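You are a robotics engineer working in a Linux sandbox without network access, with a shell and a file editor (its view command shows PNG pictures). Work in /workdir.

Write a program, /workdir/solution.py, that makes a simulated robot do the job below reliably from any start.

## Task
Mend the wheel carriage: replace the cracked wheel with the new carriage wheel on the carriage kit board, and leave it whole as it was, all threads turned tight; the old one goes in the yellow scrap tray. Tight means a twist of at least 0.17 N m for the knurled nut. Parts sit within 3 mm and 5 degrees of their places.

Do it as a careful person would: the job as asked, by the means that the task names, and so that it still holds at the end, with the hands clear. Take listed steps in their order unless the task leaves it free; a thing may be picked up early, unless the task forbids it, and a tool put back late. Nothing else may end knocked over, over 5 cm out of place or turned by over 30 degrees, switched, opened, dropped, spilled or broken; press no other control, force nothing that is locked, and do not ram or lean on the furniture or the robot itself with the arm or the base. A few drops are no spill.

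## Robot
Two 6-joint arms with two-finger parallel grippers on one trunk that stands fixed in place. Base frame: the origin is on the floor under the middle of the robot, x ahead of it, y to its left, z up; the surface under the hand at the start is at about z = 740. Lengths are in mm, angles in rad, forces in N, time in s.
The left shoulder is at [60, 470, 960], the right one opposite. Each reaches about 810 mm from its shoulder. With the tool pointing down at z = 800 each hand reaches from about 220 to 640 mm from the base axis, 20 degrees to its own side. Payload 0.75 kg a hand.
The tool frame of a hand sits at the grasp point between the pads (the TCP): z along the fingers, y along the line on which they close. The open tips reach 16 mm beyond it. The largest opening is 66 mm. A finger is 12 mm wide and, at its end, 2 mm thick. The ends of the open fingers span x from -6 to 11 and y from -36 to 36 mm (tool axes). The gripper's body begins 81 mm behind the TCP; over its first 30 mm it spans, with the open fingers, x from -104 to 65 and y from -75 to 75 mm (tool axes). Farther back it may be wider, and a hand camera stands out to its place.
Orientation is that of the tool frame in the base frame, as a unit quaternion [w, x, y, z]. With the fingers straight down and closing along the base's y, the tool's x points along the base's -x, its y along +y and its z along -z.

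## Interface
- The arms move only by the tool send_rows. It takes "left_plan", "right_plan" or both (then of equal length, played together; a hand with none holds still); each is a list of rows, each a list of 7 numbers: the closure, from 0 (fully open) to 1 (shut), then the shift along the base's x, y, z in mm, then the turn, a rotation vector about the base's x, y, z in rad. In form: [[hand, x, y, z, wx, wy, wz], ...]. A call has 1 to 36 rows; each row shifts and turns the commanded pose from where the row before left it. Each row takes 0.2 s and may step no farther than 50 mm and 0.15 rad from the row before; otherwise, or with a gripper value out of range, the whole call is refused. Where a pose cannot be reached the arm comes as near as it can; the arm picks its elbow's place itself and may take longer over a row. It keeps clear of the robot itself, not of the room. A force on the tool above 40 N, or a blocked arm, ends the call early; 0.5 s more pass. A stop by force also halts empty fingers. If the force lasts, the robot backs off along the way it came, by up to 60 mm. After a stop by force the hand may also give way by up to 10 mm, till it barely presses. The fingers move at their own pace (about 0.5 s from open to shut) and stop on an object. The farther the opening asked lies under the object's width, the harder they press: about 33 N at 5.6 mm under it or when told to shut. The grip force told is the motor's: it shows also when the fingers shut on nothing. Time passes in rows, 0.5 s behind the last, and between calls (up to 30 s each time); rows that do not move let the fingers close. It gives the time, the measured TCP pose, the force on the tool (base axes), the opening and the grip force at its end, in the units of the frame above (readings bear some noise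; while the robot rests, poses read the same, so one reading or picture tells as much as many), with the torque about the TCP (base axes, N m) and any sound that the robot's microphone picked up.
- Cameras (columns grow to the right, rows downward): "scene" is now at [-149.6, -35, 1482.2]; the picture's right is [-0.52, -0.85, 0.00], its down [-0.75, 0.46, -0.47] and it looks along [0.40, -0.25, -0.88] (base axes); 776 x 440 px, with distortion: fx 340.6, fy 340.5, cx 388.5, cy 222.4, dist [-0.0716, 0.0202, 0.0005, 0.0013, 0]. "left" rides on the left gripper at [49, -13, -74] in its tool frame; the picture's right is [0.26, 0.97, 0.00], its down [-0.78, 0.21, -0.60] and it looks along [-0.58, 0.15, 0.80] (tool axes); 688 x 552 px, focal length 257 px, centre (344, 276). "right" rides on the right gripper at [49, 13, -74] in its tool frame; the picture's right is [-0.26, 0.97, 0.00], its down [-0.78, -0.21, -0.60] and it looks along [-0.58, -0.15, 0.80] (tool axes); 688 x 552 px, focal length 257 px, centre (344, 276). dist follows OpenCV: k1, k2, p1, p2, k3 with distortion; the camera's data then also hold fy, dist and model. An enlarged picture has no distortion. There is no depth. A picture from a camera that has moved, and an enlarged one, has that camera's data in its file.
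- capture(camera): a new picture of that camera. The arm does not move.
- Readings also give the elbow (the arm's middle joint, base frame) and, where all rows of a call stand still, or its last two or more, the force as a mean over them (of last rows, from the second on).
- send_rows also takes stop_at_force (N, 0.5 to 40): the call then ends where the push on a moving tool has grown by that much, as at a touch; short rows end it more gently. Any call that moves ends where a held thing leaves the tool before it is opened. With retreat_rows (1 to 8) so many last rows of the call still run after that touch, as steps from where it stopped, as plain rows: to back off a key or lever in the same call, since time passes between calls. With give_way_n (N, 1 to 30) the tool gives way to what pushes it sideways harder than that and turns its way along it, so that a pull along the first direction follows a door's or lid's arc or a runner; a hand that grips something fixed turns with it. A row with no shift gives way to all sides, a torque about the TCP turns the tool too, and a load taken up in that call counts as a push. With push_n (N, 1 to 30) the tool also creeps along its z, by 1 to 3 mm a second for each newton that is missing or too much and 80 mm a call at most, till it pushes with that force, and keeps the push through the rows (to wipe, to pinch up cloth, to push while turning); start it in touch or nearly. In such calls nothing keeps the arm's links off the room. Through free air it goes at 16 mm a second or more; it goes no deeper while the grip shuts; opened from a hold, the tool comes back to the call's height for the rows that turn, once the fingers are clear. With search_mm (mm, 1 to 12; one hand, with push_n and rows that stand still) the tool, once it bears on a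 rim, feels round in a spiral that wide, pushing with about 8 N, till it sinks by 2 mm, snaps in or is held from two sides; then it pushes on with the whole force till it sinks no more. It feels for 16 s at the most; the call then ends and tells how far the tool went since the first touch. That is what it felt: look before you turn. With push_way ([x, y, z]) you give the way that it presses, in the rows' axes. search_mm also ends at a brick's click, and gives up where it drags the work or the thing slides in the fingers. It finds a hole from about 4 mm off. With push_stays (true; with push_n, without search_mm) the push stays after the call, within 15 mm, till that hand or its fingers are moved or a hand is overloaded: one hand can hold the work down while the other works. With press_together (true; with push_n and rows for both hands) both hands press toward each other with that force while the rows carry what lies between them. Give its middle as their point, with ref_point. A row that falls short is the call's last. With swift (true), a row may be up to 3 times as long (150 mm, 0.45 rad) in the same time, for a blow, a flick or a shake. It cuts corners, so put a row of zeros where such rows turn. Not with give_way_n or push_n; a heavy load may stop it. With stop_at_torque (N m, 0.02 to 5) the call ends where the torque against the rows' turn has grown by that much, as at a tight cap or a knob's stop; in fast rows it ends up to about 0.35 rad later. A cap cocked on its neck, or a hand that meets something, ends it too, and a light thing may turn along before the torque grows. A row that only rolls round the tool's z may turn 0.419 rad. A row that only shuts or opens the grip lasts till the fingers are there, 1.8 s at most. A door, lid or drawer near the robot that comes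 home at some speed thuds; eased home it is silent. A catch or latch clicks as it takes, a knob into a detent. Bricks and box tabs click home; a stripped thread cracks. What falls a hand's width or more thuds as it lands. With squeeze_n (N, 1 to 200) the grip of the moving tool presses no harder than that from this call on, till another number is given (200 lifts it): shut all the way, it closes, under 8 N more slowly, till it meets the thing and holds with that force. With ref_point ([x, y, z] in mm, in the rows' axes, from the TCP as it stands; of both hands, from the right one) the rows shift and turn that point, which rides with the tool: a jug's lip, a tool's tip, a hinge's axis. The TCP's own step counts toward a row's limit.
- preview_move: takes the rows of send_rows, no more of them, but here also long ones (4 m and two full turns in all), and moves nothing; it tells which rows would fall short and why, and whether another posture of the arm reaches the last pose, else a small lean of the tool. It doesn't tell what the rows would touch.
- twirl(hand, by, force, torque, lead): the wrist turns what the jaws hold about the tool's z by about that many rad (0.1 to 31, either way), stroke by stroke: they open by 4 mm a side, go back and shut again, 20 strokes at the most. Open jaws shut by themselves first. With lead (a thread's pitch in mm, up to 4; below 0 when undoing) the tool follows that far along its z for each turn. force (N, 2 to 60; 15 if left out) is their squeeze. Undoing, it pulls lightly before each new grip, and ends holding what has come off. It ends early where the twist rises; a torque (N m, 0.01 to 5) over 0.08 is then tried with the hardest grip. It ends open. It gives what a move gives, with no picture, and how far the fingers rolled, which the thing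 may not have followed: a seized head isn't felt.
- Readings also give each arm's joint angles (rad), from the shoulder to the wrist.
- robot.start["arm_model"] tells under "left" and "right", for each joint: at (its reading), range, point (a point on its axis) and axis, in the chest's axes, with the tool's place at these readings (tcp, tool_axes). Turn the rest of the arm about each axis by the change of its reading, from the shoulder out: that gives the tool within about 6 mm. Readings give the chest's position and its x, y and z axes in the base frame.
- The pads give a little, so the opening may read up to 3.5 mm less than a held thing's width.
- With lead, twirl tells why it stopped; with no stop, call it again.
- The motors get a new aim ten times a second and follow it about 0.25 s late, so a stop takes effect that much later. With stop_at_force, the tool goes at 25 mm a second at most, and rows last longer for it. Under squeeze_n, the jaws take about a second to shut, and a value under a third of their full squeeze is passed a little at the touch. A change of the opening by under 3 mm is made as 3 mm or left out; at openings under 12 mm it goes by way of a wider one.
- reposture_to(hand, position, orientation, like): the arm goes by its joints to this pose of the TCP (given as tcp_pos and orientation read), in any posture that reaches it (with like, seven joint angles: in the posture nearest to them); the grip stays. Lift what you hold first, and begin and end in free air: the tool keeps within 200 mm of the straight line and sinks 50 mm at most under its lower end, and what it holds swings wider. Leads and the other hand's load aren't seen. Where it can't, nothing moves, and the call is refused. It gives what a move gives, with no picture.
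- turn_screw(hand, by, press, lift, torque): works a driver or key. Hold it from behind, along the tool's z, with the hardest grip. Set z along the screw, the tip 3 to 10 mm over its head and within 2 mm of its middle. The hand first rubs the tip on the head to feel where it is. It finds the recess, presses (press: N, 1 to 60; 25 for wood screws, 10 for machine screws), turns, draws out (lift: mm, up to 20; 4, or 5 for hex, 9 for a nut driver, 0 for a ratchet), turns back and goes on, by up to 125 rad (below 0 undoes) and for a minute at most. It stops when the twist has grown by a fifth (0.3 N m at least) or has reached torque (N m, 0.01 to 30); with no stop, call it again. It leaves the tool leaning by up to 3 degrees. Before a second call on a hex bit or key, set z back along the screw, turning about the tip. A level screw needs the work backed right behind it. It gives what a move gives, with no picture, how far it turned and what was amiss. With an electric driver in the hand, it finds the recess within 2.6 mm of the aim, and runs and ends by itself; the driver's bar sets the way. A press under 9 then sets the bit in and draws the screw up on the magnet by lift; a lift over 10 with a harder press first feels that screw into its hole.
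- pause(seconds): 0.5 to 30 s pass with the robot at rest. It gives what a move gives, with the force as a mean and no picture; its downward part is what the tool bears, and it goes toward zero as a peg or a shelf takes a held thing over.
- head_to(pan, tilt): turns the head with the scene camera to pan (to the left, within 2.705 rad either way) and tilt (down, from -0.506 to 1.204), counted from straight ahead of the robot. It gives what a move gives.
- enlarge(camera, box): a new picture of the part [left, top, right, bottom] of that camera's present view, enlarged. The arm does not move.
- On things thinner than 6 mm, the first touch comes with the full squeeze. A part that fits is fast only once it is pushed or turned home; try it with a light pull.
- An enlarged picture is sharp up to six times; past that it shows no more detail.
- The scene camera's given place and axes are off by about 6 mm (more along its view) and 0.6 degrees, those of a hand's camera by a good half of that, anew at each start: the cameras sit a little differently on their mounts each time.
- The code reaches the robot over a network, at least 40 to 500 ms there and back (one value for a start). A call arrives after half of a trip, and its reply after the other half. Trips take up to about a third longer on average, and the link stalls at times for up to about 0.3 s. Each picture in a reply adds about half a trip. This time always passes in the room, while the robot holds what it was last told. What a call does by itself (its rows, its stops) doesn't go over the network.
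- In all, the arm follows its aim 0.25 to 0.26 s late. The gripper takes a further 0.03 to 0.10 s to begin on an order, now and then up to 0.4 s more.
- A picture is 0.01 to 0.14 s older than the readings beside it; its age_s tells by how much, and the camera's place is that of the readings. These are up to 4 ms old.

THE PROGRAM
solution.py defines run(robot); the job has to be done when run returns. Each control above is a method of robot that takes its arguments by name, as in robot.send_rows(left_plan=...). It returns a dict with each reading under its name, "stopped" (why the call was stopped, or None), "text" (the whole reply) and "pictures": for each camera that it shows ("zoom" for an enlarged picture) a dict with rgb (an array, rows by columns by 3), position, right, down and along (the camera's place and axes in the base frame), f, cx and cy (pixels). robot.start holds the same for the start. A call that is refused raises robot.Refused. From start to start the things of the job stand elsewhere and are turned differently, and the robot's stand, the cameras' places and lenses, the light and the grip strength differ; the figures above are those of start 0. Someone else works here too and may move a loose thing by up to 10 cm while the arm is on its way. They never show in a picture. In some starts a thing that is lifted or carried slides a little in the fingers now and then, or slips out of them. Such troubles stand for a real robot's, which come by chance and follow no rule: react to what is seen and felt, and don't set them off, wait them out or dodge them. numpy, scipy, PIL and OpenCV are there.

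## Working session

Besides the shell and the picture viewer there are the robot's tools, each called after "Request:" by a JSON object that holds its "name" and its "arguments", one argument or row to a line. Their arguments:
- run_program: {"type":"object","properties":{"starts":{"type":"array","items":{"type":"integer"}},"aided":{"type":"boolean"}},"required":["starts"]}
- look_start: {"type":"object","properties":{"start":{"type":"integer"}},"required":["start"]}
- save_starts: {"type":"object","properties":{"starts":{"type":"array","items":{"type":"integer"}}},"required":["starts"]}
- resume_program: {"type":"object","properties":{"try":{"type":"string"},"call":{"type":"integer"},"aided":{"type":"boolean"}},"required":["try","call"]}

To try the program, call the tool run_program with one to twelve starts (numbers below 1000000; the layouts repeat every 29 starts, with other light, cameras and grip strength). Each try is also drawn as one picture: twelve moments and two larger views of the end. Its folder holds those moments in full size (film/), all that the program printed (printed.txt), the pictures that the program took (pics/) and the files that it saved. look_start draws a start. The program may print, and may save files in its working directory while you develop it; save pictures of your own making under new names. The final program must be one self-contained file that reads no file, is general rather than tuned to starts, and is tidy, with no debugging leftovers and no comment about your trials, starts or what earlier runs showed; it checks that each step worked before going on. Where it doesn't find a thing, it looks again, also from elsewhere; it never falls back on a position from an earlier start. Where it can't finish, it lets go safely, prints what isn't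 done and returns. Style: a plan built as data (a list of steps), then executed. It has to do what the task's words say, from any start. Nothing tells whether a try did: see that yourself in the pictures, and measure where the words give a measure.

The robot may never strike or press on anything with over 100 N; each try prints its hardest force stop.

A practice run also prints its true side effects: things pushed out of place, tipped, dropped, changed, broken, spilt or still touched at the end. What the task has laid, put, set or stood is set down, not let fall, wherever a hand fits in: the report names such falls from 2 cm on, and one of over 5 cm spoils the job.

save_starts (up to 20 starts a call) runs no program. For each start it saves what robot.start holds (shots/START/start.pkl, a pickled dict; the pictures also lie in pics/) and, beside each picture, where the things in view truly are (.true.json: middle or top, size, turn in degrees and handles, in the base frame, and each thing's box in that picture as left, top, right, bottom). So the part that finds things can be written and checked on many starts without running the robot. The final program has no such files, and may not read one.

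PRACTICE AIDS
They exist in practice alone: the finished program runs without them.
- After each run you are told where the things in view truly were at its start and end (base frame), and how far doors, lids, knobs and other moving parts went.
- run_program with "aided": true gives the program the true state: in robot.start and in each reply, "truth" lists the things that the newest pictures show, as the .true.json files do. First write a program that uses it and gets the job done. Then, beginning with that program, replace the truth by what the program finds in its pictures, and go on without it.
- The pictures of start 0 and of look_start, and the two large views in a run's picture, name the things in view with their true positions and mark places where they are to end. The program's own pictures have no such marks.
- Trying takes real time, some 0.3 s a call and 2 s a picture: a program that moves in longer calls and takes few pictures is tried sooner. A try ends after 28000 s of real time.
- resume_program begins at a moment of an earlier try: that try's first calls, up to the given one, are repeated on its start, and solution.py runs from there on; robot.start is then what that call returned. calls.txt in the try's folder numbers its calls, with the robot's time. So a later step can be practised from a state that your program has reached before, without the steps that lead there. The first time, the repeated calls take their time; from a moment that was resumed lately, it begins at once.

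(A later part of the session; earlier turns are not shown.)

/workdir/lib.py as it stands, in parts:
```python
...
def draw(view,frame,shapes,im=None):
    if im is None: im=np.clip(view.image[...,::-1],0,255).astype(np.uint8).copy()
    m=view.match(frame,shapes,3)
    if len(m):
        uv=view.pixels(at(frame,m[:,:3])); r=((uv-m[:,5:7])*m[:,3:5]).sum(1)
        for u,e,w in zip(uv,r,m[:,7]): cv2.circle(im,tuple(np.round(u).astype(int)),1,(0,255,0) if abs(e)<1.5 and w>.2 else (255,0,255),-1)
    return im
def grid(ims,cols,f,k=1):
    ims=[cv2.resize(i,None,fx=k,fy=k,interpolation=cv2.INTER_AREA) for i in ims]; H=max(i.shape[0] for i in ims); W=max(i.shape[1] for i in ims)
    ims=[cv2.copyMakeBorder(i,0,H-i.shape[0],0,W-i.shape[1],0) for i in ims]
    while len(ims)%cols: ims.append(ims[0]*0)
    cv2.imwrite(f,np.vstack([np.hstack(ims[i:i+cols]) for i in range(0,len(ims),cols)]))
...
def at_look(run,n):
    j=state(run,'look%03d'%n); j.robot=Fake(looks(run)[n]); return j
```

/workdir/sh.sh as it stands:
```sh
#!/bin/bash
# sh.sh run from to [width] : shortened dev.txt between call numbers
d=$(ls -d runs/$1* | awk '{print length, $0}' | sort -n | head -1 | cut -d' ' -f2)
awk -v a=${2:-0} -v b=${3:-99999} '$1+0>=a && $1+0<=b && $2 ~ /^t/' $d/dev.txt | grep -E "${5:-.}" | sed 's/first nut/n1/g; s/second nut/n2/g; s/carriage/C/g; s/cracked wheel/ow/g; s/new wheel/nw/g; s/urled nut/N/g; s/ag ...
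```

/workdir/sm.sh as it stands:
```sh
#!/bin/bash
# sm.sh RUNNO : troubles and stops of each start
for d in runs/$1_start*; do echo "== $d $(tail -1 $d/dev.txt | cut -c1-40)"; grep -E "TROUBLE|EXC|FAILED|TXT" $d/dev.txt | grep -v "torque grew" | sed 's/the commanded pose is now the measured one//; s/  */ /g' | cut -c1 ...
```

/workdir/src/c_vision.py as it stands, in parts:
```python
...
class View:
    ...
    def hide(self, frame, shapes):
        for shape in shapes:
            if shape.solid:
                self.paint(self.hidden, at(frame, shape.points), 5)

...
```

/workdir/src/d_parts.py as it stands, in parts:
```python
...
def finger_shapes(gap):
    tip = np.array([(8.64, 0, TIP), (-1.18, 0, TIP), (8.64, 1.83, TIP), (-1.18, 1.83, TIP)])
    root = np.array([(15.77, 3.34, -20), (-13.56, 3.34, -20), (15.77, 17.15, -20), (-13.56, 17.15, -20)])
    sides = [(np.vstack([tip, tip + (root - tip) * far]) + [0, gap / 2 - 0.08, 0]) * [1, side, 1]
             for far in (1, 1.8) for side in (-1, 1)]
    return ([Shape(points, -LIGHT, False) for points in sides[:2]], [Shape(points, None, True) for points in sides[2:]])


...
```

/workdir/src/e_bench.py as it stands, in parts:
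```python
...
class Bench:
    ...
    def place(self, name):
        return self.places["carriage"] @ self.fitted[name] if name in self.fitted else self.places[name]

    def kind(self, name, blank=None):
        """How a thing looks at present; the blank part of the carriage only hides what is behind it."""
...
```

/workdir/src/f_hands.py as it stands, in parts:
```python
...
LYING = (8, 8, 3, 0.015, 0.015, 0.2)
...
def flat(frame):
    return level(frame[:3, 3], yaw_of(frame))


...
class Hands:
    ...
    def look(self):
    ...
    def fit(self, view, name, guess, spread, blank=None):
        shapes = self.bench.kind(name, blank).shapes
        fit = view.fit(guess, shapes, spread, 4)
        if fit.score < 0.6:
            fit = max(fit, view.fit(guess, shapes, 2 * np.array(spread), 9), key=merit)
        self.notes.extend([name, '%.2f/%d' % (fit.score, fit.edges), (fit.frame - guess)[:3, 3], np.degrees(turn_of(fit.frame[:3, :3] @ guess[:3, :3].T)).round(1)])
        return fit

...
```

Request:
{"name": "run_program", "arguments": {
  "starts": [0,10,11,12,14,15,18,19,20,21],
  "aided": true
}}

```text
start 0: the program ran to its end; ended at 1096 s after 583 calls; force stops 0; side effects: none; picture: runs/028_start0/film.png
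truly, at the start (base frame, mm): carriage plate middle [438.0, -22.0, 776.0], turned -51.0 degrees; carriage wheel middle [378.0, -207.0, 766.0], turned -88.0 degrees; carriage cover middle [438.0, -22.0, 789.0], turned -51.0 degrees; knurled nut middle [408.0, 16.0, 792.0], turned -51.0 degrees; knurled nut middle [468.0, -59.0, 792.0], turned -51.0 degrees; cracked wheel middle [423.0, -34.0, 772.0], turned -51.0 degrees; yellow scrap tray top [368.0, -298.0, 756.0], turned -124.0 degrees; scrap tray middle [368.0, -298.0, 765.0], turned -124.0 degrees; carriage kit board middle [412.0, -65.0, 752.0], turned -88.0 degrees
truly, at the end (base frame, mm): carriage plate middle [439.0, -19.0, 776.0], turned -51.0 degrees; carriage wheel middle [424.0, -31.0, 773.0], turned -20.0 degrees; carriage cover middle [439.0, -19.0, 789.0], turned -51.0 degrees; knurled nut middle [409.0, 18.0, 792.0], turned 40.0 degrees; knurled nut middle [469.0, -57.0, 792.0], turned 39.0 degrees; cracked wheel middle [365.0, -301.0, 761.0], turned -71.0 degrees; yellow scrap tray top [369.0, -298.0, 756.0], turned -124.0 degrees; scrap tray middle [369.0, -298.0, 765.0], turned -124.0 degrees; carriage kit board middle [412.0, -65.0, 752.0], turned -88.0 degrees

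start 10: the program ran to its end; ended at 726 s after 530 calls; force stops 0; side effects: vc wheel is still touched; picture: runs/028_start10/film.png
truly, at the start (base frame, mm): carriage plate middle [486.0, -191.0, 776.0], turned -92.0 degrees; carriage wheel middle [377.0, -242.0, 766.0], turned -88.0 degrees; carriage cover middle [486.0, -191.0, 789.0], turned -92.0 degrees; knurled nut middle [488.0, -143.0, 792.0], turned -92.0 degrees; knurled nut middle [485.0, -239.0, 792.0], turned -92.0 degrees; cracked wheel middle [468.0, -190.0, 772.0], turned -92.0 degrees; yellow scrap tray top [341.0, -122.0, 756.0], turned 120.0 degrees; scrap tray middle [341.0, -122.0, 765.0], turned 120.0 degrees; carriage kit board middle [412.0, -100.0, 752.0], turned -88.0 degrees; leaflet middle [704.0, 52.0, 873.0], turned -91.0 degrees; microfibre cloth middle [605.0, -609.0, 762.0], its own corners [[598.0, -582.0, 741.0], [566.0, -686.0, 741.0], [697.0, -631.0, 741.0], [665.0, -501.0, 741.0]], 21% lying open
truly, at the end (base frame, mm): carriage plate middle [484.0, -192.0, 776.0], turned -90.0 degrees; carriage wheel middle [502.0, -172.0, 772.0], turned -90.0 degrees; carriage wheel middle [463.0, -190.0, 795.0], turned -84.0 degrees; carriage cover middle [357.0, -342.0, 762.0], turned -91.0 degrees; knurled nut middle [486.0, -305.0, 759.0], turned -148.0 degrees; knurled nut middle [424.0, -298.0, 759.0], turned -136.0 degrees; cracked wheel middle [338.0, -128.0, 761.0], turned -74.0 degrees; yellow scrap tray top [341.0, -122.0, 756.0], turned 120.0 degrees; carriage kit board middle [413.0, -100.0, 752.0], turned -88.0 degrees; scrap tray middle [341.0, -122.0, 765.0], turned 120.0 degrees; leaflet middle [704.0, 52.0, 873.0], turned -91.0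 degrees; microfibre cloth middle [605.0, -609.0, 762.0], its own corners [[598.0, -582.0, 741.0], [566.0, -686.0, 741.0], [697.0, -631.0, 741.0], [665.0, -501.0, 741.0]], 21% lying open
315 TROUBLE fit the new wheel the new wheel does not go on
417 TROUBLE fit the new wheel the new wheel does not go on
530 TROUBLE fit the new wheel the new wheel does not go on

start 11: the program ran to its end; ended at 1058 s after 571 calls; force stops 0; side effects: none; picture: runs/028_start11/film.png
truly, at the start (base frame, mm): carriage plate middle [391.0, 81.0, 776.0], turned -46.0 degrees; carriage wheel middle [390.0, 108.0, 772.0], turned -46.0 degrees; carriage wheel middle [418.0, 79.0, 772.0], turned -46.0 degrees; carriage wheel middle [365.0, -175.0, 766.0], turned -91.0 degrees; carriage cover middle [391.0, 81.0, 789.0], turned -46.0 degrees; knurled nut middle [358.0, 115.0, 792.0], turned -46.0 degrees; knurled nut middle [425.0, 47.0, 792.0], turned -46.0 degrees; cracked wheel middle [378.0, 67.0, 772.0], turned -46.0 degrees; yellow scrap tray top [414.0, -92.0, 756.0], turned 64.0 degrees; scrap tray middle [414.0, -92.0, 765.0], turned 64.0 degrees; carriage kit board middle [408.0, -35.0, 752.0], turned -91.0 degrees; leaflet middle [704.0, -132.0, 873.0], turned -84.0 degrees
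truly, at the end (base frame, mm): carriage plate middle [384.0, 87.0, 776.0], turned -51.0 degrees; carriage wheel middle [386.0, 114.0, 772.0], turned -52.0 degrees; carriage wheel middle [411.0, 83.0, 772.0], turned -51.0 degrees; carriage wheel middle [369.0, 75.0, 772.0], turned -15.0 degrees; carriage cover middle [384.0, 87.0, 789.0], turned -51.0 degrees; knurled nut middle [354.0, 125.0, 792.0], turned 43.0 degrees; knurled nut middle [414.0, 49.0, 792.0], turned 66.0 degrees; cracked wheel middle [409.0, -98.0, 761.0], turned -67.0 degrees; yellow scrap tray top [414.0, -93.0, 756.0], turned 64.0 degrees; scrap tray middle [414.0, -93.0, 765.0], turned 64.0 degrees

start 12: the program ran to its end; ended at 770 s after 430 calls; force stops 0; side effects: none; picture: runs/028_start12/film.png
truly, at the start (base frame, mm): carriage plate middle [462.0, -64.0, 776.0], turned -76.0 degrees; carriage wheel middle [362.0, -192.0, 766.0], turned -91.0 degrees; carriage cover middle [462.0, -64.0, 789.0], turned -76.0 degrees; knurled nut middle [450.0, -18.0, 792.0], turned -76.0 degrees; knurled nut middle [473.0, -111.0, 792.0], turned -76.0 degrees; cracked wheel middle [443.0, -69.0, 772.0], turned -76.0 degrees; yellow scrap tray top [328.0, -274.0, 756.0], turned 23.0 degrees; scrap tray middle [328.0, -274.0, 765.0], turned 23.0 degrees; carriage kit board middle [406.0, -53.0, 752.0], turned -91.0 degrees; leaflet middle [706.0, -29.0, 873.0], turned -90.0 degrees; microfibre cloth middle [605.0, -609.0, 762.0], its own corners [[598.0, -583.0, 741.0], [566.0, -686.0, 741.0], [697.0, -632.0, 741.0], [665.0, -502.0, 741.0]], 21% lying open
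truly, at the end (base frame, mm): carriage plate middle [425.0, -97.0, 776.0], turned -79.0 degrees; carriage wheel middle [439.0, -74.0, 772.0], turned -79.0 degrees; carriage wheel middle [446.0, -113.0, 772.0], turned -79.0 degrees; carriage wheel middle [407.0, -100.0, 773.0], turned -159.0 degrees; carriage cover middle [425.0, -96.0, 789.0], turned -79.0 degrees; knurled nut middle [416.0, -49.0, 792.0], turned -1.0 degrees; knurled nut middle [602.0, -59.0, 752.0], turned 83.0 degrees; cracked wheel middle [323.0, -277.0, 761.0], turned -89.0 degrees; yellow scrap tray top [328.0, -273.0, 756.0], turned 23.0 degrees; scrap tray middle [328.0, -273.0, 765.0], turned 23.0 degrees; carriage kit board middle [406.0, -53.0, 752.0], turned -91.0 degrees; leaflet middle [706.0, -29.0, 873.0], turned -90.0 degrees; microfibre cloth middle [605.0, -609.0, 762.0], its own corners [[598.0, -583.0, 741.0], [566.0, -686.0, 741.0], [697.0, -632.0, 741.0], [665.0, -502.0, 741.0]], 21% lying open
298 TROUBLE put the first nut back the first nut is not where it should be
418 TROUBLE put the second nut back the second nut is not where it was
424 TROUBLE put the second nut back the second nut is not where it was
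430 TROUBLE put the second nut back the second nut is not where it was

start 14: the program ran to its end; ended at 1460 s after 775 calls; force stops 0; side effects: none; picture: runs/028_start14/film.png
truly, at the start (base frame, mm): carriage plate middle [469.0, 57.0, 776.0], turned -92.0 degrees; carriage wheel middle [377.0, -186.0, 766.0], turned -90.0 degrees; carriage cover middle [469.0, 57.0, 789.0], turned -92.0 degrees; knurled nut middle [470.0, 105.0, 792.0], turned -92.0 degrees; knurled nut middle [467.0, 9.0, 792.0], turned -92.0 degrees; cracked wheel middle [450.0, 57.0, 772.0], turned -92.0 degrees; yellow scrap tray top [286.0, -167.0, 756.0], turned 86.0 degrees; scrap tray middle [286.0, -167.0, 765.0], turned 86.0 degrees; carriage kit board middle [416.0, -46.0, 752.0], turned -90.0 degrees
truly, at the end (base frame, mm): carriage plate middle [469.0, 58.0, 776.0], turned -91.0 degrees; carriage wheel middle [450.0, 58.0, 772.0], turned -98.0 degrees; carriage cover middle [469.0, 57.0, 789.0], turned -91.0 degrees; knurled nut middle [470.0, 106.0, 792.0], turned 12.0 degrees; knurled nut middle [468.0, 10.0, 792.0], turned -23.0 degrees; cracked wheel middle [283.0, -172.0, 761.0], turned -132.0 degrees; yellow scrap tray top [287.0, -167.0, 756.0], turned 86.0 degrees; scrap tray middle [287.0, -167.0, 765.0], turned 86.0 degrees
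361 TROUBLE fit the new wheel the new wheel does not go on
467 TROUBLE put the cover back the cover is not where it should be

start 15: the program ran to its end; ended at 984 s after 568 calls; force stops 0; side effects: none; picture: runs/028_start15/film.png
truly, at the start (base frame, mm): carriage plate middle [416.0, 91.0, 776.0], turned -116.0 degrees; carriage wheel middle [367.0, -141.0, 766.0], turned -85.0 degrees; carriage cover middle [416.0, 91.0, 789.0], turned -116.0 degrees; knurled nut middle [437.0, 134.0, 792.0], turned -116.0 degrees; knurled nut middle [395.0, 48.0, 792.0], turned -116.0 degrees; cracked wheel middle [399.0, 99.0, 772.0], turned -116.0 degrees; yellow scrap tray top [446.0, -82.0, 756.0], turned -49.0 degrees; scrap tray middle [446.0, -82.0, 765.0], turned -49.0 degrees; carriage kit board middle [395.0, 2.0, 752.0], turned -85.0 degrees
truly, at the end (base frame, mm): carriage plate middle [413.0, 98.0, 776.0], turned -124.0 degrees; carriage wheel middle [439.0, 104.0, 772.0], turned -124.0 degrees; carriage wheel middle [397.0, 108.0, 772.0], turned -38.0 degrees; carriage cover middle [413.0, 98.0, 789.0], turned -124.0 degrees; knurled nut middle [440.0, 137.0, 792.0], turned -41.0 degrees; knurled nut middle [387.0, 58.0, 792.0], turned -44.0 degrees; cracked wheel middle [441.0, -87.0, 761.0], turned -148.0 degrees; yellow scrap tray top [446.0, -82.0, 756.0], turned -49.0 degrees; scrap tray middle [446.0, -82.0, 765.0], turned -49.0 degrees
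319 TROUBLE put the cover back the carriage is not where it should be

start 18: the program ran to its end; ended at 1081 s after 592 calls; force stops 0; side effects: none; picture: runs/028_start18/film.png
truly, at the start (base frame, mm): carriage plate middle [463.0, 75.0, 776.0], turned -110.0 degrees; carriage wheel middle [402.0, -209.0, 766.0], turned -86.0 degrees; carriage cover middle [463.0, 75.0, 789.0], turned -110.0 degrees; knurled nut middle [479.0, 120.0, 792.0], turned -110.0 degrees; knurled nut middle [447.0, 30.0, 792.0], turned -110.0 degrees; cracked wheel middle [445.0, 81.0, 772.0], turned -110.0 degrees; yellow scrap tray top [344.0, -46.0, 756.0], turned -90.0 degrees; scrap tray middle [344.0, -46.0, 765.0], turned -90.0 degrees; carriage kit board middle [433.0, -66.0, 752.0], turned -86.0 degrees
truly, at the end (base frame, mm): carriage plate middle [461.0, 76.0, 776.0], turned -110.0 degrees; carriage wheel middle [443.0, 83.0, 772.0], turned 11.0 degrees; carriage cover middle [461.0, 77.0, 789.0], turned -110.0 degrees; knurled nut middle [477.0, 122.0, 792.0], turned 22.0 degrees; knurled nut middle [444.0, 31.0, 792.0], turned -13.0 degrees; cracked wheel middle [343.0, -39.0, 761.0], turned -124.0 degrees; yellow scrap tray top [344.0, -47.0, 756.0], turned -90.0 degrees; scrap tray middle [344.0, -47.0, 765.0], turned -90.0 degrees

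start 19: the program ran to its end; ended at 1165 s after 605 calls; force stops 0; side effects: none; picture: runs/028_start19/film.png
truly, at the start (base frame, mm): carriage plate middle [465.0, -57.0, 776.0], turned -105.0 degrees; carriage wheel middle [458.0, -222.0, 766.0], turned -86.0 degrees; carriage cover middle [465.0, -57.0, 789.0], turned -105.0 degrees; knurled nut middle [477.0, -10.0, 792.0], turned -105.0 degrees; knurled nut middle [453.0, -103.0, 792.0], turned -105.0 degrees; cracked wheel middle [446.0, -52.0, 772.0], turned -105.0 degrees; yellow scrap tray top [476.0, -292.0, 756.0], turned -84.0 degrees; scrap tray middle [476.0, -292.0, 765.0], turned -84.0 degrees; carriage kit board middle [489.0, -79.0, 752.0], turned -86.0 degrees
truly, at the end (base frame, mm): carriage plate middle [466.0, -57.0, 776.0], turned -105.0 degrees; carriage wheel middle [447.0, -52.0, 772.0], turned -158.0 degrees; carriage cover middle [466.0, -57.0, 789.0], turned -105.0 degrees; knurled nut middle [478.0, -10.0, 792.0], turned -8.0 degrees; knurled nut middle [454.0, -103.0, 792.0], turned 9.0 degrees; cracked wheel middle [470.0, -294.0, 761.0], turned -130.0 degrees; yellow scrap tray top [476.0, -292.0, 756.0], turned -84.0 degrees; scrap tray middle [476.0, -292.0, 765.0], turned -84.0 degrees; solder station heat knob middle [89.0, -788.0, 878.0], turned to 0.0 degrees (shut 0.0, open 270.0); solder station middle [8.0, -740.0, 918.0], turned 90.0 degrees
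truly, parts that move: solder station heat knob turns from 0 (shut) to 270 (open) degrees: 0 at the start, 0 to 0 on the way, 0 at the end
227 TROUBLE put the cracked wheel in the scrap tray the tray is not where it was
244 TROUBLE put the cracked wheel in the scrap tray the cracked wheel is not where it was

start 20: the program ran to its end; ended at 1032 s after 620 calls; force stops 0; side effects: none; picture: runs/028_start20/film.png
truly, at the start (base frame, mm): carriage plate middle [412.0, 6.0, 776.0], turned -48.0 degrees; carriage wheel middle [374.0, -194.0, 766.0], turned -87.0 degrees; carriage cover middle [412.0, 6.0, 789.0], turned -48.0 degrees; knurled nut middle [380.0, 42.0, 792.0], turned -48.0 degrees; knurled nut middle [444.0, -29.0, 792.0], turned -48.0 degrees; cracked wheel middle [398.0, -6.0, 772.0], turned -48.0 degrees; yellow scrap tray top [504.0, -129.0, 756.0], turned -114.0 degrees; carriage kit board middle [407.0, -52.0, 752.0], turned -87.0 degrees; scrap tray middle [504.0, -129.0, 765.0], turned -114.0 degrees
truly, at the end (base frame, mm): carriage plate middle [412.0, 6.0, 776.0], turned -49.0 degrees; carriage wheel middle [412.0, 33.0, 772.0], turned -48.0 degrees; carriage wheel middle [438.0, 3.0, 772.0], turned -48.0 degrees; carriage wheel middle [398.0, -6.0, 773.0], turned 14.0 degrees; carriage cover middle [412.0, 7.0, 789.0], turned -48.0 degrees; knurled nut middle [380.0, 42.0, 792.0], turned 52.0 degrees; knurled nut middle [443.0, -30.0, 792.0], turned 44.0 degrees; cracked wheel middle [500.0, -133.0, 761.0], turned -84.0 degrees; yellow scrap tray top [504.0, -129.0, 756.0], turned -114.0 degrees; scrap tray middle [504.0, -129.0, 765.0], turned -114.0 degrees

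start 21: the program ran to its end; ended at 1148 s after 591 calls; force stops 0; side effects: none; picture: runs/028_start21/film.png
truly, at the start (base frame, mm): carriage plate middle [420.0, -6.0, 776.0], turned -146.0 degrees; carriage wheel middle [446.0, -9.0, 772.0], turned -146.0 degrees; carriage wheel middle [413.0, -32.0, 772.0], turned -146.0 degrees; carriage wheel middle [332.0, -224.0, 766.0], turned -91.0 degrees; carriage cover middle [420.0, -6.0, 789.0], turned -146.0 degrees; knurled nut middle [459.0, 22.0, 792.0], turned -146.0 degrees; knurled nut middle [380.0, -33.0, 792.0], turned -146.0 degrees; cracked wheel middle [409.0, 10.0, 772.0], turned -146.0 degrees; yellow scrap tray top [324.0, -308.0, 756.0], turned -111.0 degrees; scrap tray middle [324.0, -308.0, 765.0], turned -111.0 degrees; carriage kit board middle [375.0, -85.0, 752.0], turned -91.0 degrees; leaflet middle [669.0, -65.0, 873.0], turned -80.0 degrees
truly, at the end (base frame, mm): carriage plate middle [419.0, -8.0, 776.0], turned -145.0 degrees; carriage wheel middle [445.0, -11.0, 772.0], turned -145.0 degrees; carriage wheel middle [413.0, -34.0, 772.0], turned -145.0 degrees; carriage wheel middle [408.0, 8.0, 772.0], turned -138.0 degrees; carriage cover middle [419.0, -8.0, 789.0], turned -145.0 degrees; knurled nut middle [458.0, 20.0, 792.0], turned -78.0 degrees; knurled nut middle [379.0, -35.0, 792.0], turned -61.0 degrees; cracked wheel middle [322.0, -312.0, 761.0], turned -164.0 degrees; yellow scrap tray top [324.0, -308.0, 756.0], turned -111.0 degrees; scrap tray middle [324.0, -308.0, 765.0], turned -111.0 degrees; carriage kit board middle [375.0, -85.0, 752.0], turned -91.0 degrees
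```

```bash
cd /workdir && ./sm.sh 028 170 6; python3 hs.py 028 2>&1 | cut -c1-330
```

```text
== runs/028_start0 583 t1095 === end
== runs/028_start10 530 t726 TROUBLE the new wheel does not 
315 t494 TROUBLE the new wheel does not go on
417 t609 TROUBLE the new wheel does not go on
530 t726 TROUBLE the new wheel does not go on
== runs/028_start11 571 t1058 === end
== runs/028_start12 430 t769 TROUBLE the second nut is not w
298 t534 see FAILED first nut 0.04/3 [ 3.73 -1.05 0.23] [0. 0. 0.]
298 t534 TROUBLE the first nut is not where it should be
418 t750 TROUBLE the second nut is not where it was
424 t760 TROUBLE the second nut is not where it was
430 t769 TROUBLE the second nut is not where it was
== runs/028_start14 775 t1460 === end
361 t700 TROUBLE the new wheel does not go on
467 t868 see FAILED cover 0.24/61 [-7.49 5.16 0.38] [-0.2 0. -1.3]
467 t868 TROUBLE the cover is not where it should be
== runs/028_start15 568 t984 === end
319 t548 see FAILED cover 0.96/193 [-0.07 0. 0.09] [ 0. -0.1 -0. ] carriage 0.00/0 [0. 0. 0.] [0. 0. 0.]
319 t548 TROUBLE the carriage is not where it should be
== runs/028_start18 592 t1081 === end
== runs/028_start19 605 t1164 === end
227 t457 TROUBLE the tray is not where it was
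244 t488 TROUBLE the cracked wheel is not where it was
== runs/028_start20 620 t1032 === end
== runs/028_start21 591 t1148 === end
start0 right F (17, 573) see {'carr': 0.78, 'nut': 0.57, 'cove': 0.97, 'crac': 0.87, 'new ': 0.57} pick {'carr': 0.74, 'tray': 0.95, 'new ': 1.0, 'cove': 1.0, 'nut': 1.0} miss [3, 6, 2, 3] spin [] ....S..S str 4
start10 right F (13, 22) see {'carr': 0.61, 'nut': 0.77, 'cove': 0.98, 'crac': 0.81, 'new ': 0.62} pick {'carr': 0.72, 'tray': 0.96, 'new ': 1.0} miss [42] spin [] .. str 3
start11 left F (15, 389) see {'carr': 0.85, 'nut': 0.4, 'cove': 0.97, 'crac': 0.76, 'new ': 0.57} pick {'carr': 0.83, 'crac': 0.84, 'tray': 1.0, 'new ': 1.0, 'cove': 1.0, 'nut': 1.0} miss [4, 3, 3, 8] spin [] ....S..S str 3
start12 right F (13, 328) see {'carr': 0.7, 'nut': 0.65, 'cove': 0.97, 'crac': 0.84, 'new ': 0.67} pick {'carr': 0.74, 'tray': 0.92, 'new ': 1.0, 'cove': 1.0, 'nut': 0.29} miss [2, 2, 4] spin [] ....S str 4
start14 left F (14, 767) see {'carr': 0.65, 'nut': 0.51, 'cove': 0.93, 'crac': 0.76, 'new ': 0.6} pick {'carr': 0.8, 'tray': 0.79, 'crac': 0.84, 'new ': 1.0, 'cove': 1.0, 'nut': 0.83} miss [3, 3, 2, 3, 13, 2, 5, 4] spin [] ....S..S str 8
start15 left F (13, 93) see {'carr': 0.72, 'nut': 0.55, 'cove': 0.95, 'crac': 0.75, 'new ': 0.61} pick {'carr': 0.74, 'tray': 0.99, 'crac': 0.77, 'new ': 1.0, 'cove': 1.0, 'nut': 0.89} miss [5, 5, 2, 9] spin [] ....S..S str 2
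start18 left F (14, 259) see {'carr': 0.65, 'nut': 0.64, 'cove': 0.95, 'crac': 0.8, 'new ': 0.55} pick {'carr': 0.77, 'tray': 0.82, 'new ': 1.0, 'cove': 1.0, 'nut': 0.95} miss [3, 7, 2, 3] spin [] ....S..S str 4
start19 right F (17, 259) see {'carr': 0.73, 'nut': 0.52, 'cove': 0.94, 'crac': 0.39, 'new ': 0.61} pick {'carr': 0.76, 'tray': 0.31, 'crac': 0.39, 'new ': 0.92, 'cove': 1.0, 'nut': 0.97} miss [7, 2, 3, 2] spin [(405, -5)] ....S..S str 7
start20 left F (16, 607) see {'carr': 0.79, 'nut': 0.52, 'cove': 0.97, 'crac': 0.82, 'new ': 0.56} pick {'carr': 0.88, 'crac': 0.92, 'tray': 1.0, 'new ': 1.0, 'cove': 1.0, 'nut': 1.0} miss [2, 2, 4, 2] spin [] ....S..S str 4
start21 right F (14, 579) see {'carr': 0.67, 'nut': 0.55, 'cove': 0.97, 'crac': 0.9, 'new ': 0.71} pick {'carr': 0.85, 'tray': 0.79, 'new ': 1.0, 'cove': 1.0, 'nut': 0.96} miss [5, 3, 3, 2] spin [] ....S..x..S str 7
```

```bash
cd /workdir && ./sh.sh 028_start10 200 262 170
```

```text
202 see C 0.72/232 [2.01 -1.78 -3.05] [0.2 0.6 -0.3] local [0. -19. 15.]
204 pinch ow 22.4 [-0.74 0. 16.54]
206 see ow 0.81/97 [0.27 0.48 0.6] [0.2 -0.4 0.5]
209 pick tray 0.55 [0.32 0.32 0.96 0.96 0.96 0.96] 152 [341.38 -118.78 752.46] moved [11.19 5.72 0.46] yaw 120.1
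211 see ow 0.82/98 [0.16 0.07 -0.23] [0. -0.4 -0.3]
214 put ow [1.35 -1.24 -0.03] [-0.8 -0.7 -0.6]
219 pick tray 0.54 [1. 1. 0.42 0.42 0.42 0.42] 216 [340.75 -119.37 752.34] moved [-0.63 -0.59 -0.12] yaw 120.1
219 in tray 1.0 [1.02 0.65 -0.12]
219 === step 7 fit the nw
221 pick nw 0.76 [0.16 1. 1. 0.65] 77 [376.68 -239.64 762.] moved [5.98 6.37 2.] yaw -0.3
221 roll -0.25
224 see nw 0.78/85 [0.22 -0.54 -1.23] [-0. 0.1 1.5]
226 see nw 0.62/81 [0.5 -0.25 0.03] [0. 0. 0.1]
227 pinch nw 22.8 [0.41 0. 17.78]
229 see nw 0.78/80 [-0.55 -0.55 0.78] [-0.8 1.3 0.1]
232 pick C 0.60 [0.71 0.59 0.59 0.69 0.59 0.72] 142 [480.16 -189.67 756.72] moved [-2.55 1.78 3.86] yaw -89.6
235 see nw 0.76/76 [-0.07 0. 0.11] [0.1 0.2 0.2] C 0.75/160 [-0.21 0.48 -0.] [0.5 0.5 0.3] local [0.63 -20.05 38.37]
235 miss [1.03 0.66 -1.87] -0.00 above 4.9 tilt 2.6
237 see nw 0.76/76 [-0.07 -0.02 0.08] [-0. 0.2 0.3] C 0.75/164 [0.23 -0.63 -0.23] [0.5 0.6 0.1] local [-0.84 -17.79 38.33]
237 miss [-1.22 -0.84 -1.83] -0.00 above 4.8 tilt 2.1
239 see nw 0.77/77 [0.02 0.04 -0.06] [0.1 0. 0.1] C 0.75/160 [-0.29 0.23 -0.02] [0.3 0.4 -0.1] local [1.01 -19.1 36.47]
239 miss [0.08 1.01 0.04] -0.00 above 3.0 tilt 2.7
241 see nw 0.75/76 [-0.05 -0.02 0.07] [0. 0. 0.3] C 0.75/168 [0.23 0.07 0.05] [0.5 0.6 0.1] local [-0.53 -17.65 36.21]
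241 miss [-1.34 -0.55 0.3] -0.00 above 2.7 tilt 2.2
243 see nw 0.79/80 [0.03 0.03 -0.05] [0.1 -0. 0.2] C 0.78/172 [-0.08 -0.19 -0.08] [0.4 0.6 0.1] local [-0.02 -18.68 35.54]
243 miss [-0.31 -0.03 0.96] -0.00 above 2.0 tilt 2.4
246 see nw 0.75/77 [-0.12 -0.04 0.16] [-0. 0.2 0.3] C 0.78/171 [0.17 -0.06 -0.01] [0.4 0.5 0.] local [0.66 -19.3 31.84]
246 miss [0.34 0.63 4.67] -0.00 above -1.7 tilt 2.9
248 see nw 0.75/76 [-0.02 0. 0.01] [0. 0.1 0.3] C 0.77/170 [0.09 0.02 -0.11] [0.5 0.4 0.1] local [0.62 -19.34 31.9]
248 miss [0.36 0.59 4.6] -0.00 above -1.6 tilt 3.0
250 see nw 0.76/78 [-0.02 -0.01 0.02] [-0. 0.1 0.2] C 0.76/167 [0.03 0.09 0.15] [0.4 0.5 -0.1] local [0.8 -19.33 31.76]
250 miss [0.36 0.77 4.75] -0.00 above -1.7 tilt 3.1
252 see nw 0.75/77 [0.03 0.01 -0.04] [0. -0. 0.3] C 0.77/171 [-0.04 0.01 -0.05] [0.5 0.5 0.] local [0.57 -19.1 31.76]
252 miss [0.13 0.53 4.74] -0.00 above -1.7 tilt 3.1
254 see nw 0.76/78 [0.01 0.01 -0.01] [0. -0. 0.1] C 0.75/166 [0.12 0.21 -0.16] [0.5 0.5 0.1] local [0.26 -18.81 31.81]
254 miss [-0.15 0.22 4.7] -0.00 above -1.7 tilt 3.1
257 see nw 0.77/79 [0.09 0.03 -0.11] [0.1 -0.2 0.1]
260 pick C 0.58 [0.74 0.61 0.6 0.73 0.62 0.75 0.51 0.52] 147 [479.27 -190.23 757.1] moved [-1.14 -0.79 0.84] yaw -89.6
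```

```bash
cd /workdir && cat > ov.py <<'EOF'
# ov.py out scale run:n ... : overlay of held thing and carriage at looks
from lib import *
import sys
ims=[]
for a in sys.argv[3:]:
    r,n=a.split(':'); j=at_look(r,int(n)); j.robot.say=lambda*a:0; v=j.look(); im=None
    if 'carriage' in j.bench.places:
        sh=j.bench.kind('carriage').shapes; f=j.fit(v,'carriage',flat(j.bench.places['carriage']),LYING); im=draw(v,f.frame,sh)
    if j.held:
        v.hidden[:]=0; v.hide(j.arm.tool,finger_shapes(j.arm.gap)[1]); im=draw(v,j.place(j.held),j.bench.kind(j.held).shapes,im)
    ims.append(im); print(a,*j.notes)
grid(ims,2,sys.argv[1],float(sys.argv[2]))
EOF
python3 ov.py v/a.png 1 028_start10:232 028_start10:243 028_start10:250 028_start10:202; cat tt.py; python3 tt.py 028_start10 243 wheel plate;  python3 tt.py 028_start10 250 wheel plate; grep calibrate runs/028_start10/dev.txt
```

```text
028_start10:232 new wheel 0.74/74 [-0.46 -0.15  0.75] [-0.2  0.8  0. ] carriage 0.72/141 [-2.49  1.7   3.68] [ 0.1 -0.   0.3]
028_start10:243 new wheel 0.79/80 [ 0.03  0.03 -0.05] [ 0.1 -0.   0.2] carriage 0.78/172 [-0.08 -0.19 -0.08] [0.4 0.6 0.1]
028_start10:250 new wheel 0.76/78 [-0.02 -0.01  0.02] [-0.   0.1  0.2] carriage 0.76/167 [0.03 0.09 0.15] [ 0.4  0.5 -0.1]
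028_start10:202 carriage 0.72/232 [ 2.01 -1.78 -3.05] [ 0.2  0.6 -0.3]
# tt.py RUN n [names] : truth of named things at the looks around call n
import sys,glob,pickle
d=sorted(glob.glob(f'runs/{sys.argv[1]}*'),key=len)[0]; n=int(sys.argv[2]); last=None
for e in pickle.load(open(d+'/log.pkl','rb')):
    if n-14<=e['n']<=n+12 and e['call']=='enlarge':
        x=[([int(v) for v in t['centre']],t['yaw'],t['tilt']) for t in e.get('truth',[]) if 'centre' in t and any(k in t['name'] for k in sys.argv[3:])]
        if x!=last: print('  ',e['n'],x)
        last=x
   229 [([484, -192, 776], -90.0, 0), ([502, -172, 772], -90.0, 0), ([376, -242, 794], -88.0, 0), ([338, -128, 761], -74.0, 0)]
   232 [([484, -192, 776], -90.0, 0), ([502, -172, 772], -90.0, 0), ([502, -212, 772], -90.0, 0), ([464, -193, 811], -104.0, 0), ([338, -128, 761], -74.0, 0)]
   235 [([484, -192, 776], -90.0, 0), ([502, -172, 772], -90.0, 0), ([462, -191, 798], -104.0, 0), ([338, -128, 761], -74.0, 0)]
   237 [([484, -192, 776], -90.0, 0), ([502, -172, 772], -90.0, 0), ([502, -212, 772], -90.0, 0), ([464, -190, 798], -103.0, 1), ([338, -128, 761], -74.0, 0)]
   239 [([484, -192, 776], -90.0, 0), ([502, -172, 772], -90.0, 0), ([463, -192, 796], -103.0, 0), ([338, -128, 761], -74.0, 0)]
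   241 [([484, -192, 776], -90.0, 0), ([502, -172, 772], -90.0, 0), ([464, -190, 796], -103.0, 1), ([338, -128, 761], -74.0, 0)]
   243 [([484, -192, 776], -90.0, 0), ([502, -172, 772], -90.0, 0), ([463, -191, 795], -103.0, 0), ([338, -128, 761], -74.0, 0)]
   246 [([484, -192, 776], -90.0, 0), ([502, -172, 772], -90.0, 0), ([463, -191, 791], -103.0, 0), ([338, -128, 761], -74.0, 0)]
   237 [([484, -192, 776], -90.0, 0), ([502, -172, 772], -90.0, 0), ([502, -212, 772], -90.0, 0), ([464, -190, 798], -103.0, 1), ([338, -128, 761], -74.0, 0)]
   239 [([484, -192, 776], -90.0, 0), ([502, -172, 772], -90.0, 0), ([463, -192, 796], -103.0, 0), ([338, -128, 761], -74.0, 0)]
   241 [([484, -192, 776], -90.0, 0), ([502, -172, 772], -90.0, 0), ([464, -190, 796], -103.0, 1), ([338, -128, 761], -74.0, 0)]
   243 [([484, -192, 776], -90.0, 0), ([502, -172, 772], -90.0, 0), ([463, -191, 795], -103.0, 0), ([338, -128, 761], -74.0, 0)]
   246 [([484, -192, 776], -90.0, 0), ([502, -172, 772], -90.0, 0), ([463, -191, 791], -103.0, 0), ([338, -128, 761], -74.0, 0)]
   257 [([484, -192, 776], -90.0, 0), ([502, -172, 772], -90.0, 0), ([464, -190, 792], -103.0, 0), ([338, -128, 761], -74.0, 0)]
   260 [([484, -192, 776], -90.0, 0), ([502, -172, 772], -90.0, 0), ([502, -212, 772], -90.0, 0), ([462, -190, 814], -104.0, 0), ([338, -128, 761], -74.0, 0)]
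8 t14 calibrate right carriage [1.13 0.95 0.06] [0.   0.   1.49] 87.38718441510746 87.44522603929464 [ 485.33 -189.74  750.51] -91.98051316888916 age plate[486, -191, 776] y-92.0 t0
```

View /workdir/v/a.png

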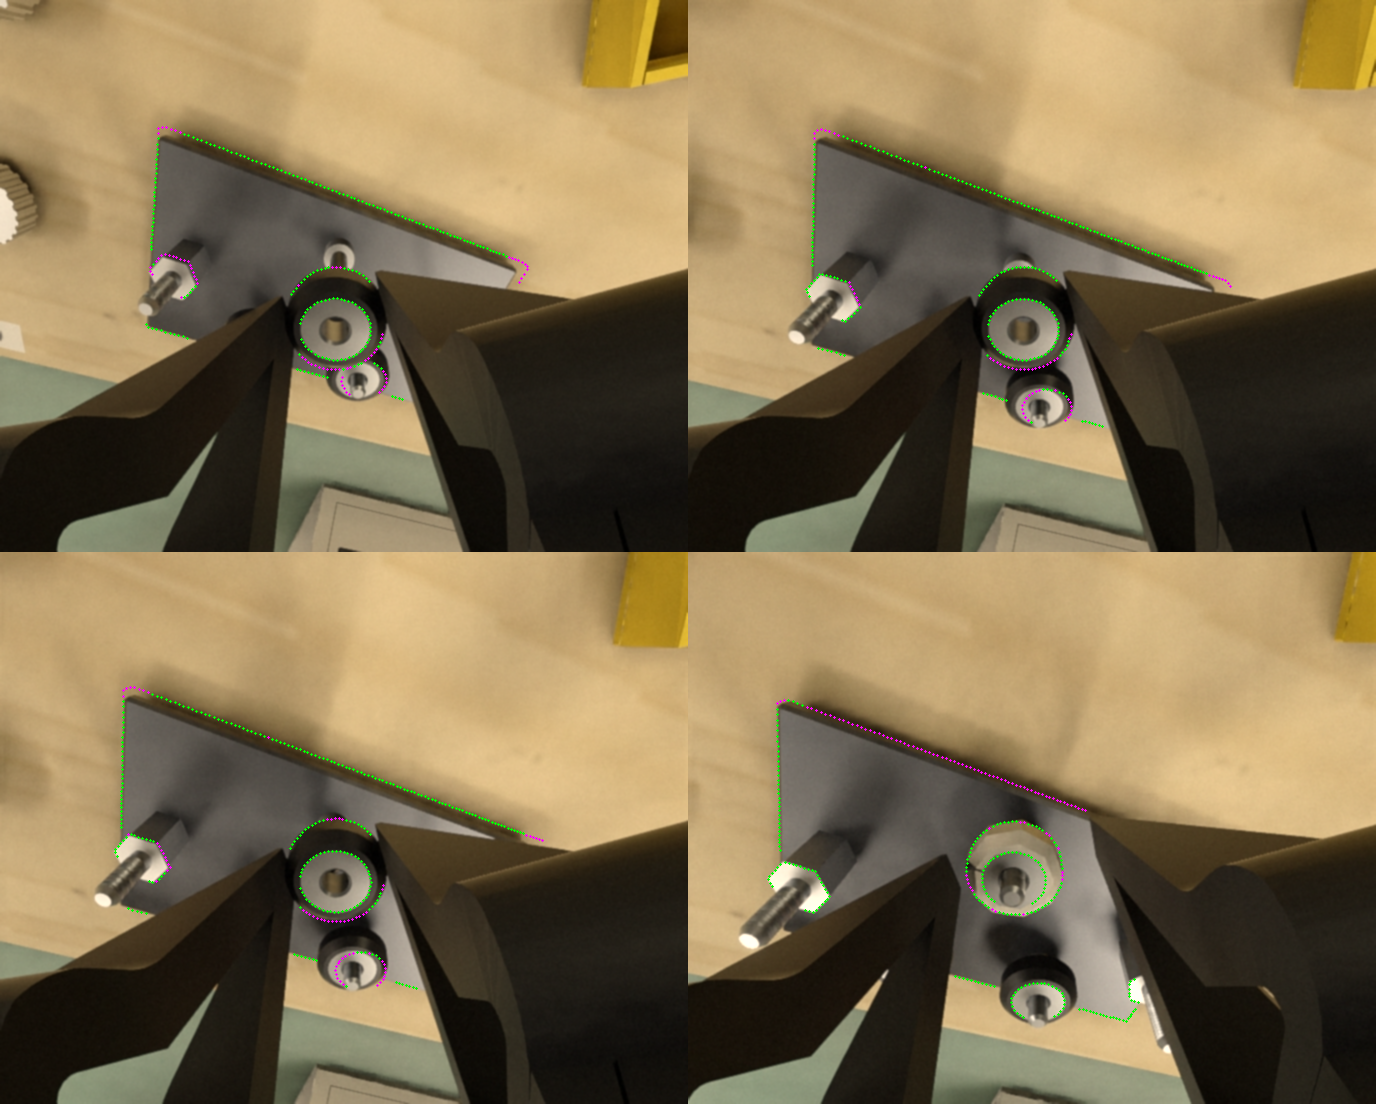

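```bash
cd /workdir && ./sh.sh 028_start14 300 400 150 'miss|lowered|TROUBLE|pick|pinch|put'; python3 tt.py 028_start14 330 'carriage wheel' plate | cut -c1-200; echo; ./sh.sh 028_start14 455 485 150;  echo; ./sh.sh 028_start15 305 322 170; echo; ./sh.sh 028_start19 215 262 150
```

```text
303 pinch nw 22.5 [-0.57 0. 15.61]
308 pick C 0.65 [0.97 0.74 0.74 0.98 0.74 0.98] 196 [433.87 109.59 752.49] moved [1.37 0.64 -0.99] yaw -94.4
313 miss [-0.91 -0.29 -2.98] -0.00 above 6.0 tilt 2.8
316 miss [-0.04 0.64 0.38] -0.00 above 2.6 tilt 3.1
319 miss [1.43 -0.54 6.8] -0.00 above -3.8 tilt 3.5
323 lowered [0.23 -20.56 13.41] [0.1 -1. 1.3]
329 pick C 0.68 [0.97 0.79 0.8 0.97 0.79 0.97] 193 [433.67 108.76 752.51] moved [0.09 0.38 -0.99] yaw -94.4
332 miss [0.54 -0.31 -0.46] -0.00 above 3.5 tilt 3.4
335 miss [1.03 -0.8 5.11] -0.00 above -2.1 tilt 3.8
337 miss [1.2 -0.7 9.75] -0.00 above -6.7 tilt 4.2
341 lowered [-0.15 -19.77 17.65] [2. -4.8 2.9]
347 pick C 0.65 [0.97 0.8 0.79 0.96 0.8 0.97] 189 [433.2 109.36 752.26] moved [0.17 0.11 -0.78] yaw -94.7
350 miss [-0.01 0.91 0.07] -0.00 above 2.9 tilt 3.2
353 miss [1.19 -0.72 7.13] -0.00 above -4.1 tilt 3.8
358 lowered [0.5 -19.5 17.57] [-2.1 2.1 -0.5]
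361 TROUBLE the nw does not go on
369 put nw [2.15 -1.67 4.16] [-1.2 2.4 10.3]
379 pick nw 0.64 [1. 1. 1.] 78 [364.4 192.16 755.19] moved [0.35 1.61 1.29] yaw 9.2
387 pinch nw 22.5 [0.27 0. 17.44]
392 pick C 0.64 [0.97 0.78 0.78 0.97 0.79 0.97] 193 [433.88 108.81 752.27] moved [0.7 0.39 -0.96] yaw -94.2
395 miss [-1.22 0.1 -1.15] -0.00 above 4.2 tilt 2.7
397 miss [0.02 0.7 0.38] -0.00 above 2.6 tilt 3.3
400 miss [1.35 -0.77 7.47] -0.00 above -4.5 tilt 4.2
   316 [([433, 113, 776], -94.0, 0), ([452, 131, 772], -94.0, 0), ([449, 92, 772], -94.0, 0), ([415, 113, 791], -100.0, 1)]
   319 [([432, 113, 776], -94.0, 0), ([449, 92, 772], -94.0, 0), ([413, 114, 784], -100.0, 1)]
   324 [([433, 112, 776], -94.0, 0), ([449, 91, 772], -94.0, 0), ([414, 113, 773], -100.0, 1)]
   326 [([433, 112, 776], -94.0, 0), ([452, 131, 773], -94.0, 0), ([449, 91, 773], -94.0, 0), ([414, 113, 791], -100.0, 1)]
   329 [([433, 112, 776], -94.0, 0), ([452, 131, 772], -94.0, 0), ([449, 91, 772], -94.0, 0), ([415, 113, 812], -100.0, 1)]
   332 [([433, 112, 776], -94.0, 0), ([452, 131, 772], -94.0, 0), ([449, 91, 772], -94.0, 0), ([414, 114, 792], -100.0, 1)]
   335 [([433, 112, 776], -94.0, 0), ([449, 91, 773], -94.0, 0), ([414, 114, 786], -100.0, 1)]
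   337 [([432, 113, 776], -94.0, 0), ([448, 92, 773], -94.0, 0), ([413, 115, 782], -100.0, 2)]
   342 [([432, 113, 776], -94.0, 0), ([448, 92, 772], -94.0, 0), ([413, 114, 773], -100.0, 2)]

456 lowered [-0.38 -19.81 17.75] [0.9 -0.4 0.]
457 see nw 0.70/71 [-0.03 0.06 -0.18] [0.4 0.3 0.1] C 0.75/160 [0.38 -0.18 0.19] [-0.3 0.2 0.1] local [-0.6 -20.23 17.37]
460 see C 0.92/199 [-0.11 0.28 0.03] [-0.3 0.5 0.] nw 0.78/89 [-0.22 0.01 -1.32] [0. 0. 0.] local [0. -19.21 16.05]
460 === step 8 put the cover back
463 pick cover 0.96 [1. 0.85 0.85 1. 0.85 1.] 233 [345.22 26.74 752.42] moved [1.12 -1.34 -0.67] yaw -93.0
463 roll 0.0
467 see FAILED cover 0.24/61 [-7.49 5.16 0.38] [-0.2 0. -1.3]
467 TROUBLE the cover is not where it should be
472 spot tray [('0.92', [282.0, -158.0]), ('0.41', [282.0, -107.0]), ('0.39', [279.0, -209.0])]
472 spot C [('1.00', [435.0, 121.0]), ('0.51', [435.0, 181.0]), ('0.50', [435.0, 64.0])]
472 spot n1 [('0.98', [441.0, 235.0]), ('0.59', [540.0, -258.0]), ('0.55', [363.0, 150.0])]
472 spot n2 [('1.00', [360.0, 144.0]), ('0.59', [540.0, -258.0]), ('0.59', [441.0, 241.0])]
472 spot cover [('1.00', [333.0, -20.0]), ('0.56', [339.0, 28.0]), ('0.46', [363.0, -56.0])]
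474 pick cover 0.93 [0.59 0.6 0.84 1. 0.84 1.] 192 [334.52 -32.57 752.1] moved [1.76 -12.88 -0.32] yaw -92.9
474 roll 0.0
477 see cover 1.00/247 [-1.33 1.32 0.59] [-1. -0.1 -0.8]
483 see cover 1.00/231 [-0.28 0.32 0.11] [-1.1 -0.1 -0.2]
484 pinch cover 13.1 [0.82 0. 24.26]

305 see cover 1.00/200 [0.1 -0.01 -0.14] [0. 0.1 0.]
305 miss [-0.74 0.18 -2.33] -0.35 above 5.3 tilt 0.1
307 see cover 1.00/200 [0.02 -0. -0.01] [-0. -0. 0.]
307 miss [0.72 0.58 -0.61] 0.05 above 3.6 tilt 0.5
310 see cover 0.99/199 [0. -0.03 0.01] [-0. 0. 0.]
310 miss [0.88 -0.89 4.27] -0.08 above -1.3 tilt 0.8
312 see cover 1.00/200 [0. -0. 0.02] [0. 0. 0.]
312 miss [0.41 -0.48 5.15] -0.09 above -2.2 tilt 0.6
314 see cover 1.00/200 [-0.01 0. 0.02] [0. -0. -0.]
314 miss [0.97 -1.36 9.33] 0.01 above -6.3 tilt 0.8
318 lowered [-0.41 -1.67 30.38] [-1.8 2.6 -3.]
319 see FAILED cover 0.96/193 [-0.07 0. 0.09] [0. -0.1 -0.] C 0.00/0 [0. 0. 0.] [0. 0. 0.]
319 TROUBLE the C is not where it should be

216 pick C 0.97 [0.99 0.64 0.64 0.99 0.65 0.99] 368 [415.2 -104.75 751.86] moved [-0.17 -0.28 -0.] yaw -105.8
216 roll 0.0
219 see C 0.92/340 [-0.34 -0.35 -0.05] [0.1 0.3 0.3] local [0. -19. 15.]
221 see C 0.86/344 [0.56 0.39 0.14] [-0.1 -0.3 0.1] local [0. -19. 15.]
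222 pinch ow 22.5 [-0.29 0. 16.9]
224 see ow 0.77/93 [-0.27 -0.43 1.14] [-0.2 -0.2 0.8]
227 pick tray 0.50 [0.31 0.31 0.14 0.14 0.13 0.13] 59 [454.86 -294.21 752.66] moved [-1.66 -6.83 0.66] yaw 96.0
227 TROUBLE the tray is not where it was
229 see ow 0.80/97 [0.08 0. 0.02] [0.1 -0.3 0.4]
231 see ow 0.80/98 [0.28 0.04 -0.61] [0.1 0. -0.3]
234 put ow [1.36 0.23 0.26] [-0.2 -0.2 6.6]
237 see ow 0.39/50 [-1.88 -0.71 -1.38] [-0.1 0.4 -2.3]
242 spot tray [('0.73', [457.0, -287.0]), ('0.42', [436.0, -239.0]), ('0.33', [463.0, -338.0])]
242 spot nw [('0.46', [443.0, -217.0]), ('0.15', [326.0, -313.0]), ('0.14', [329.0, -370.0])]
242 spot C [('0.96', [400.0, -98.0]), ('0.52', [478.0, -191.0]), ('0.50', [376.0, -152.0])]
242 spot n1 [('1.00', [485.0, -119.0]), ('0.62', [602.0, -284.0]), ('0.74', [361.0, -203.0])]
242 spot n2 [('1.00', [365.0, -205.0]), ('0.62', [602.0, -284.0]), ('0.63', [373.0, -358.0])]
242 spot cover [('0.83', [526.0, -212.0]), ('0.58', [517.0, -167.0]), ('0.39', [562.0, -176.0])]
242 spot ow [('0.54', [379.0, -364.0]), ('0.46', [269.0, -173.0]), ('0.42', [269.0, -158.0])]
244 pick ow 0.88 [0.39 0.38 0.39] 34 [389.36 -369.77 750.85] moved [-0.38 -0.59 0.24] yaw -137.6
244 TROUBLE the ow is not where it was
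248 spot tray [('0.73', [457.0, -287.0]), ('0.41', [436.0, -239.0]), ('0.33', [460.0, -338.0])]
248 spot nw [('0.47', [443.0, -217.0]), ('0.15', [326.0, -314.0]), ('0.14', [329.0, -364.0])]
248 spot C [('0.96', [400.0, -98.0]), ('0.52', [478.0, -191.0]), ('0.50', [376.0, -152.0])]
248 spot n1 [('1.00', [485.0, -119.0]), ('0.64', [602.0, -284.0]), ('0.73', [361.0, -203.0])]
248 spot n2 [('1.00', [365.0, -205.0]), ('0.64', [602.0, -284.0]), ('0.64', [373.0, -358.0])]
248 spot cover [('0.83', [526.0, -212.0]), ('0.58', [517.0, -167.0]), ('0.38', [562.0, -176.0])]
248 spot ow [('0.45', [269.0, -148.0]), ('0.52', [379.0, -364.0]), ('0.42', [343.0, -373.0])]
250 pick ow 0.78 [0.74 0.61 0.79] 70 [390.56 -369.57 751.24] moved [0.82 -0.39 0.62] yaw -1.7
250 roll 0.0
253 see ow 0.44/56 [0.3 0.39 -2.3] [-0.2 0. 6.6]
260 see ow 0.78/114 [0.82 0.4 3.06] [0.1 -0.1 0.7]
262 pinch ow 22.5 [0.94 0. 17.06]
```

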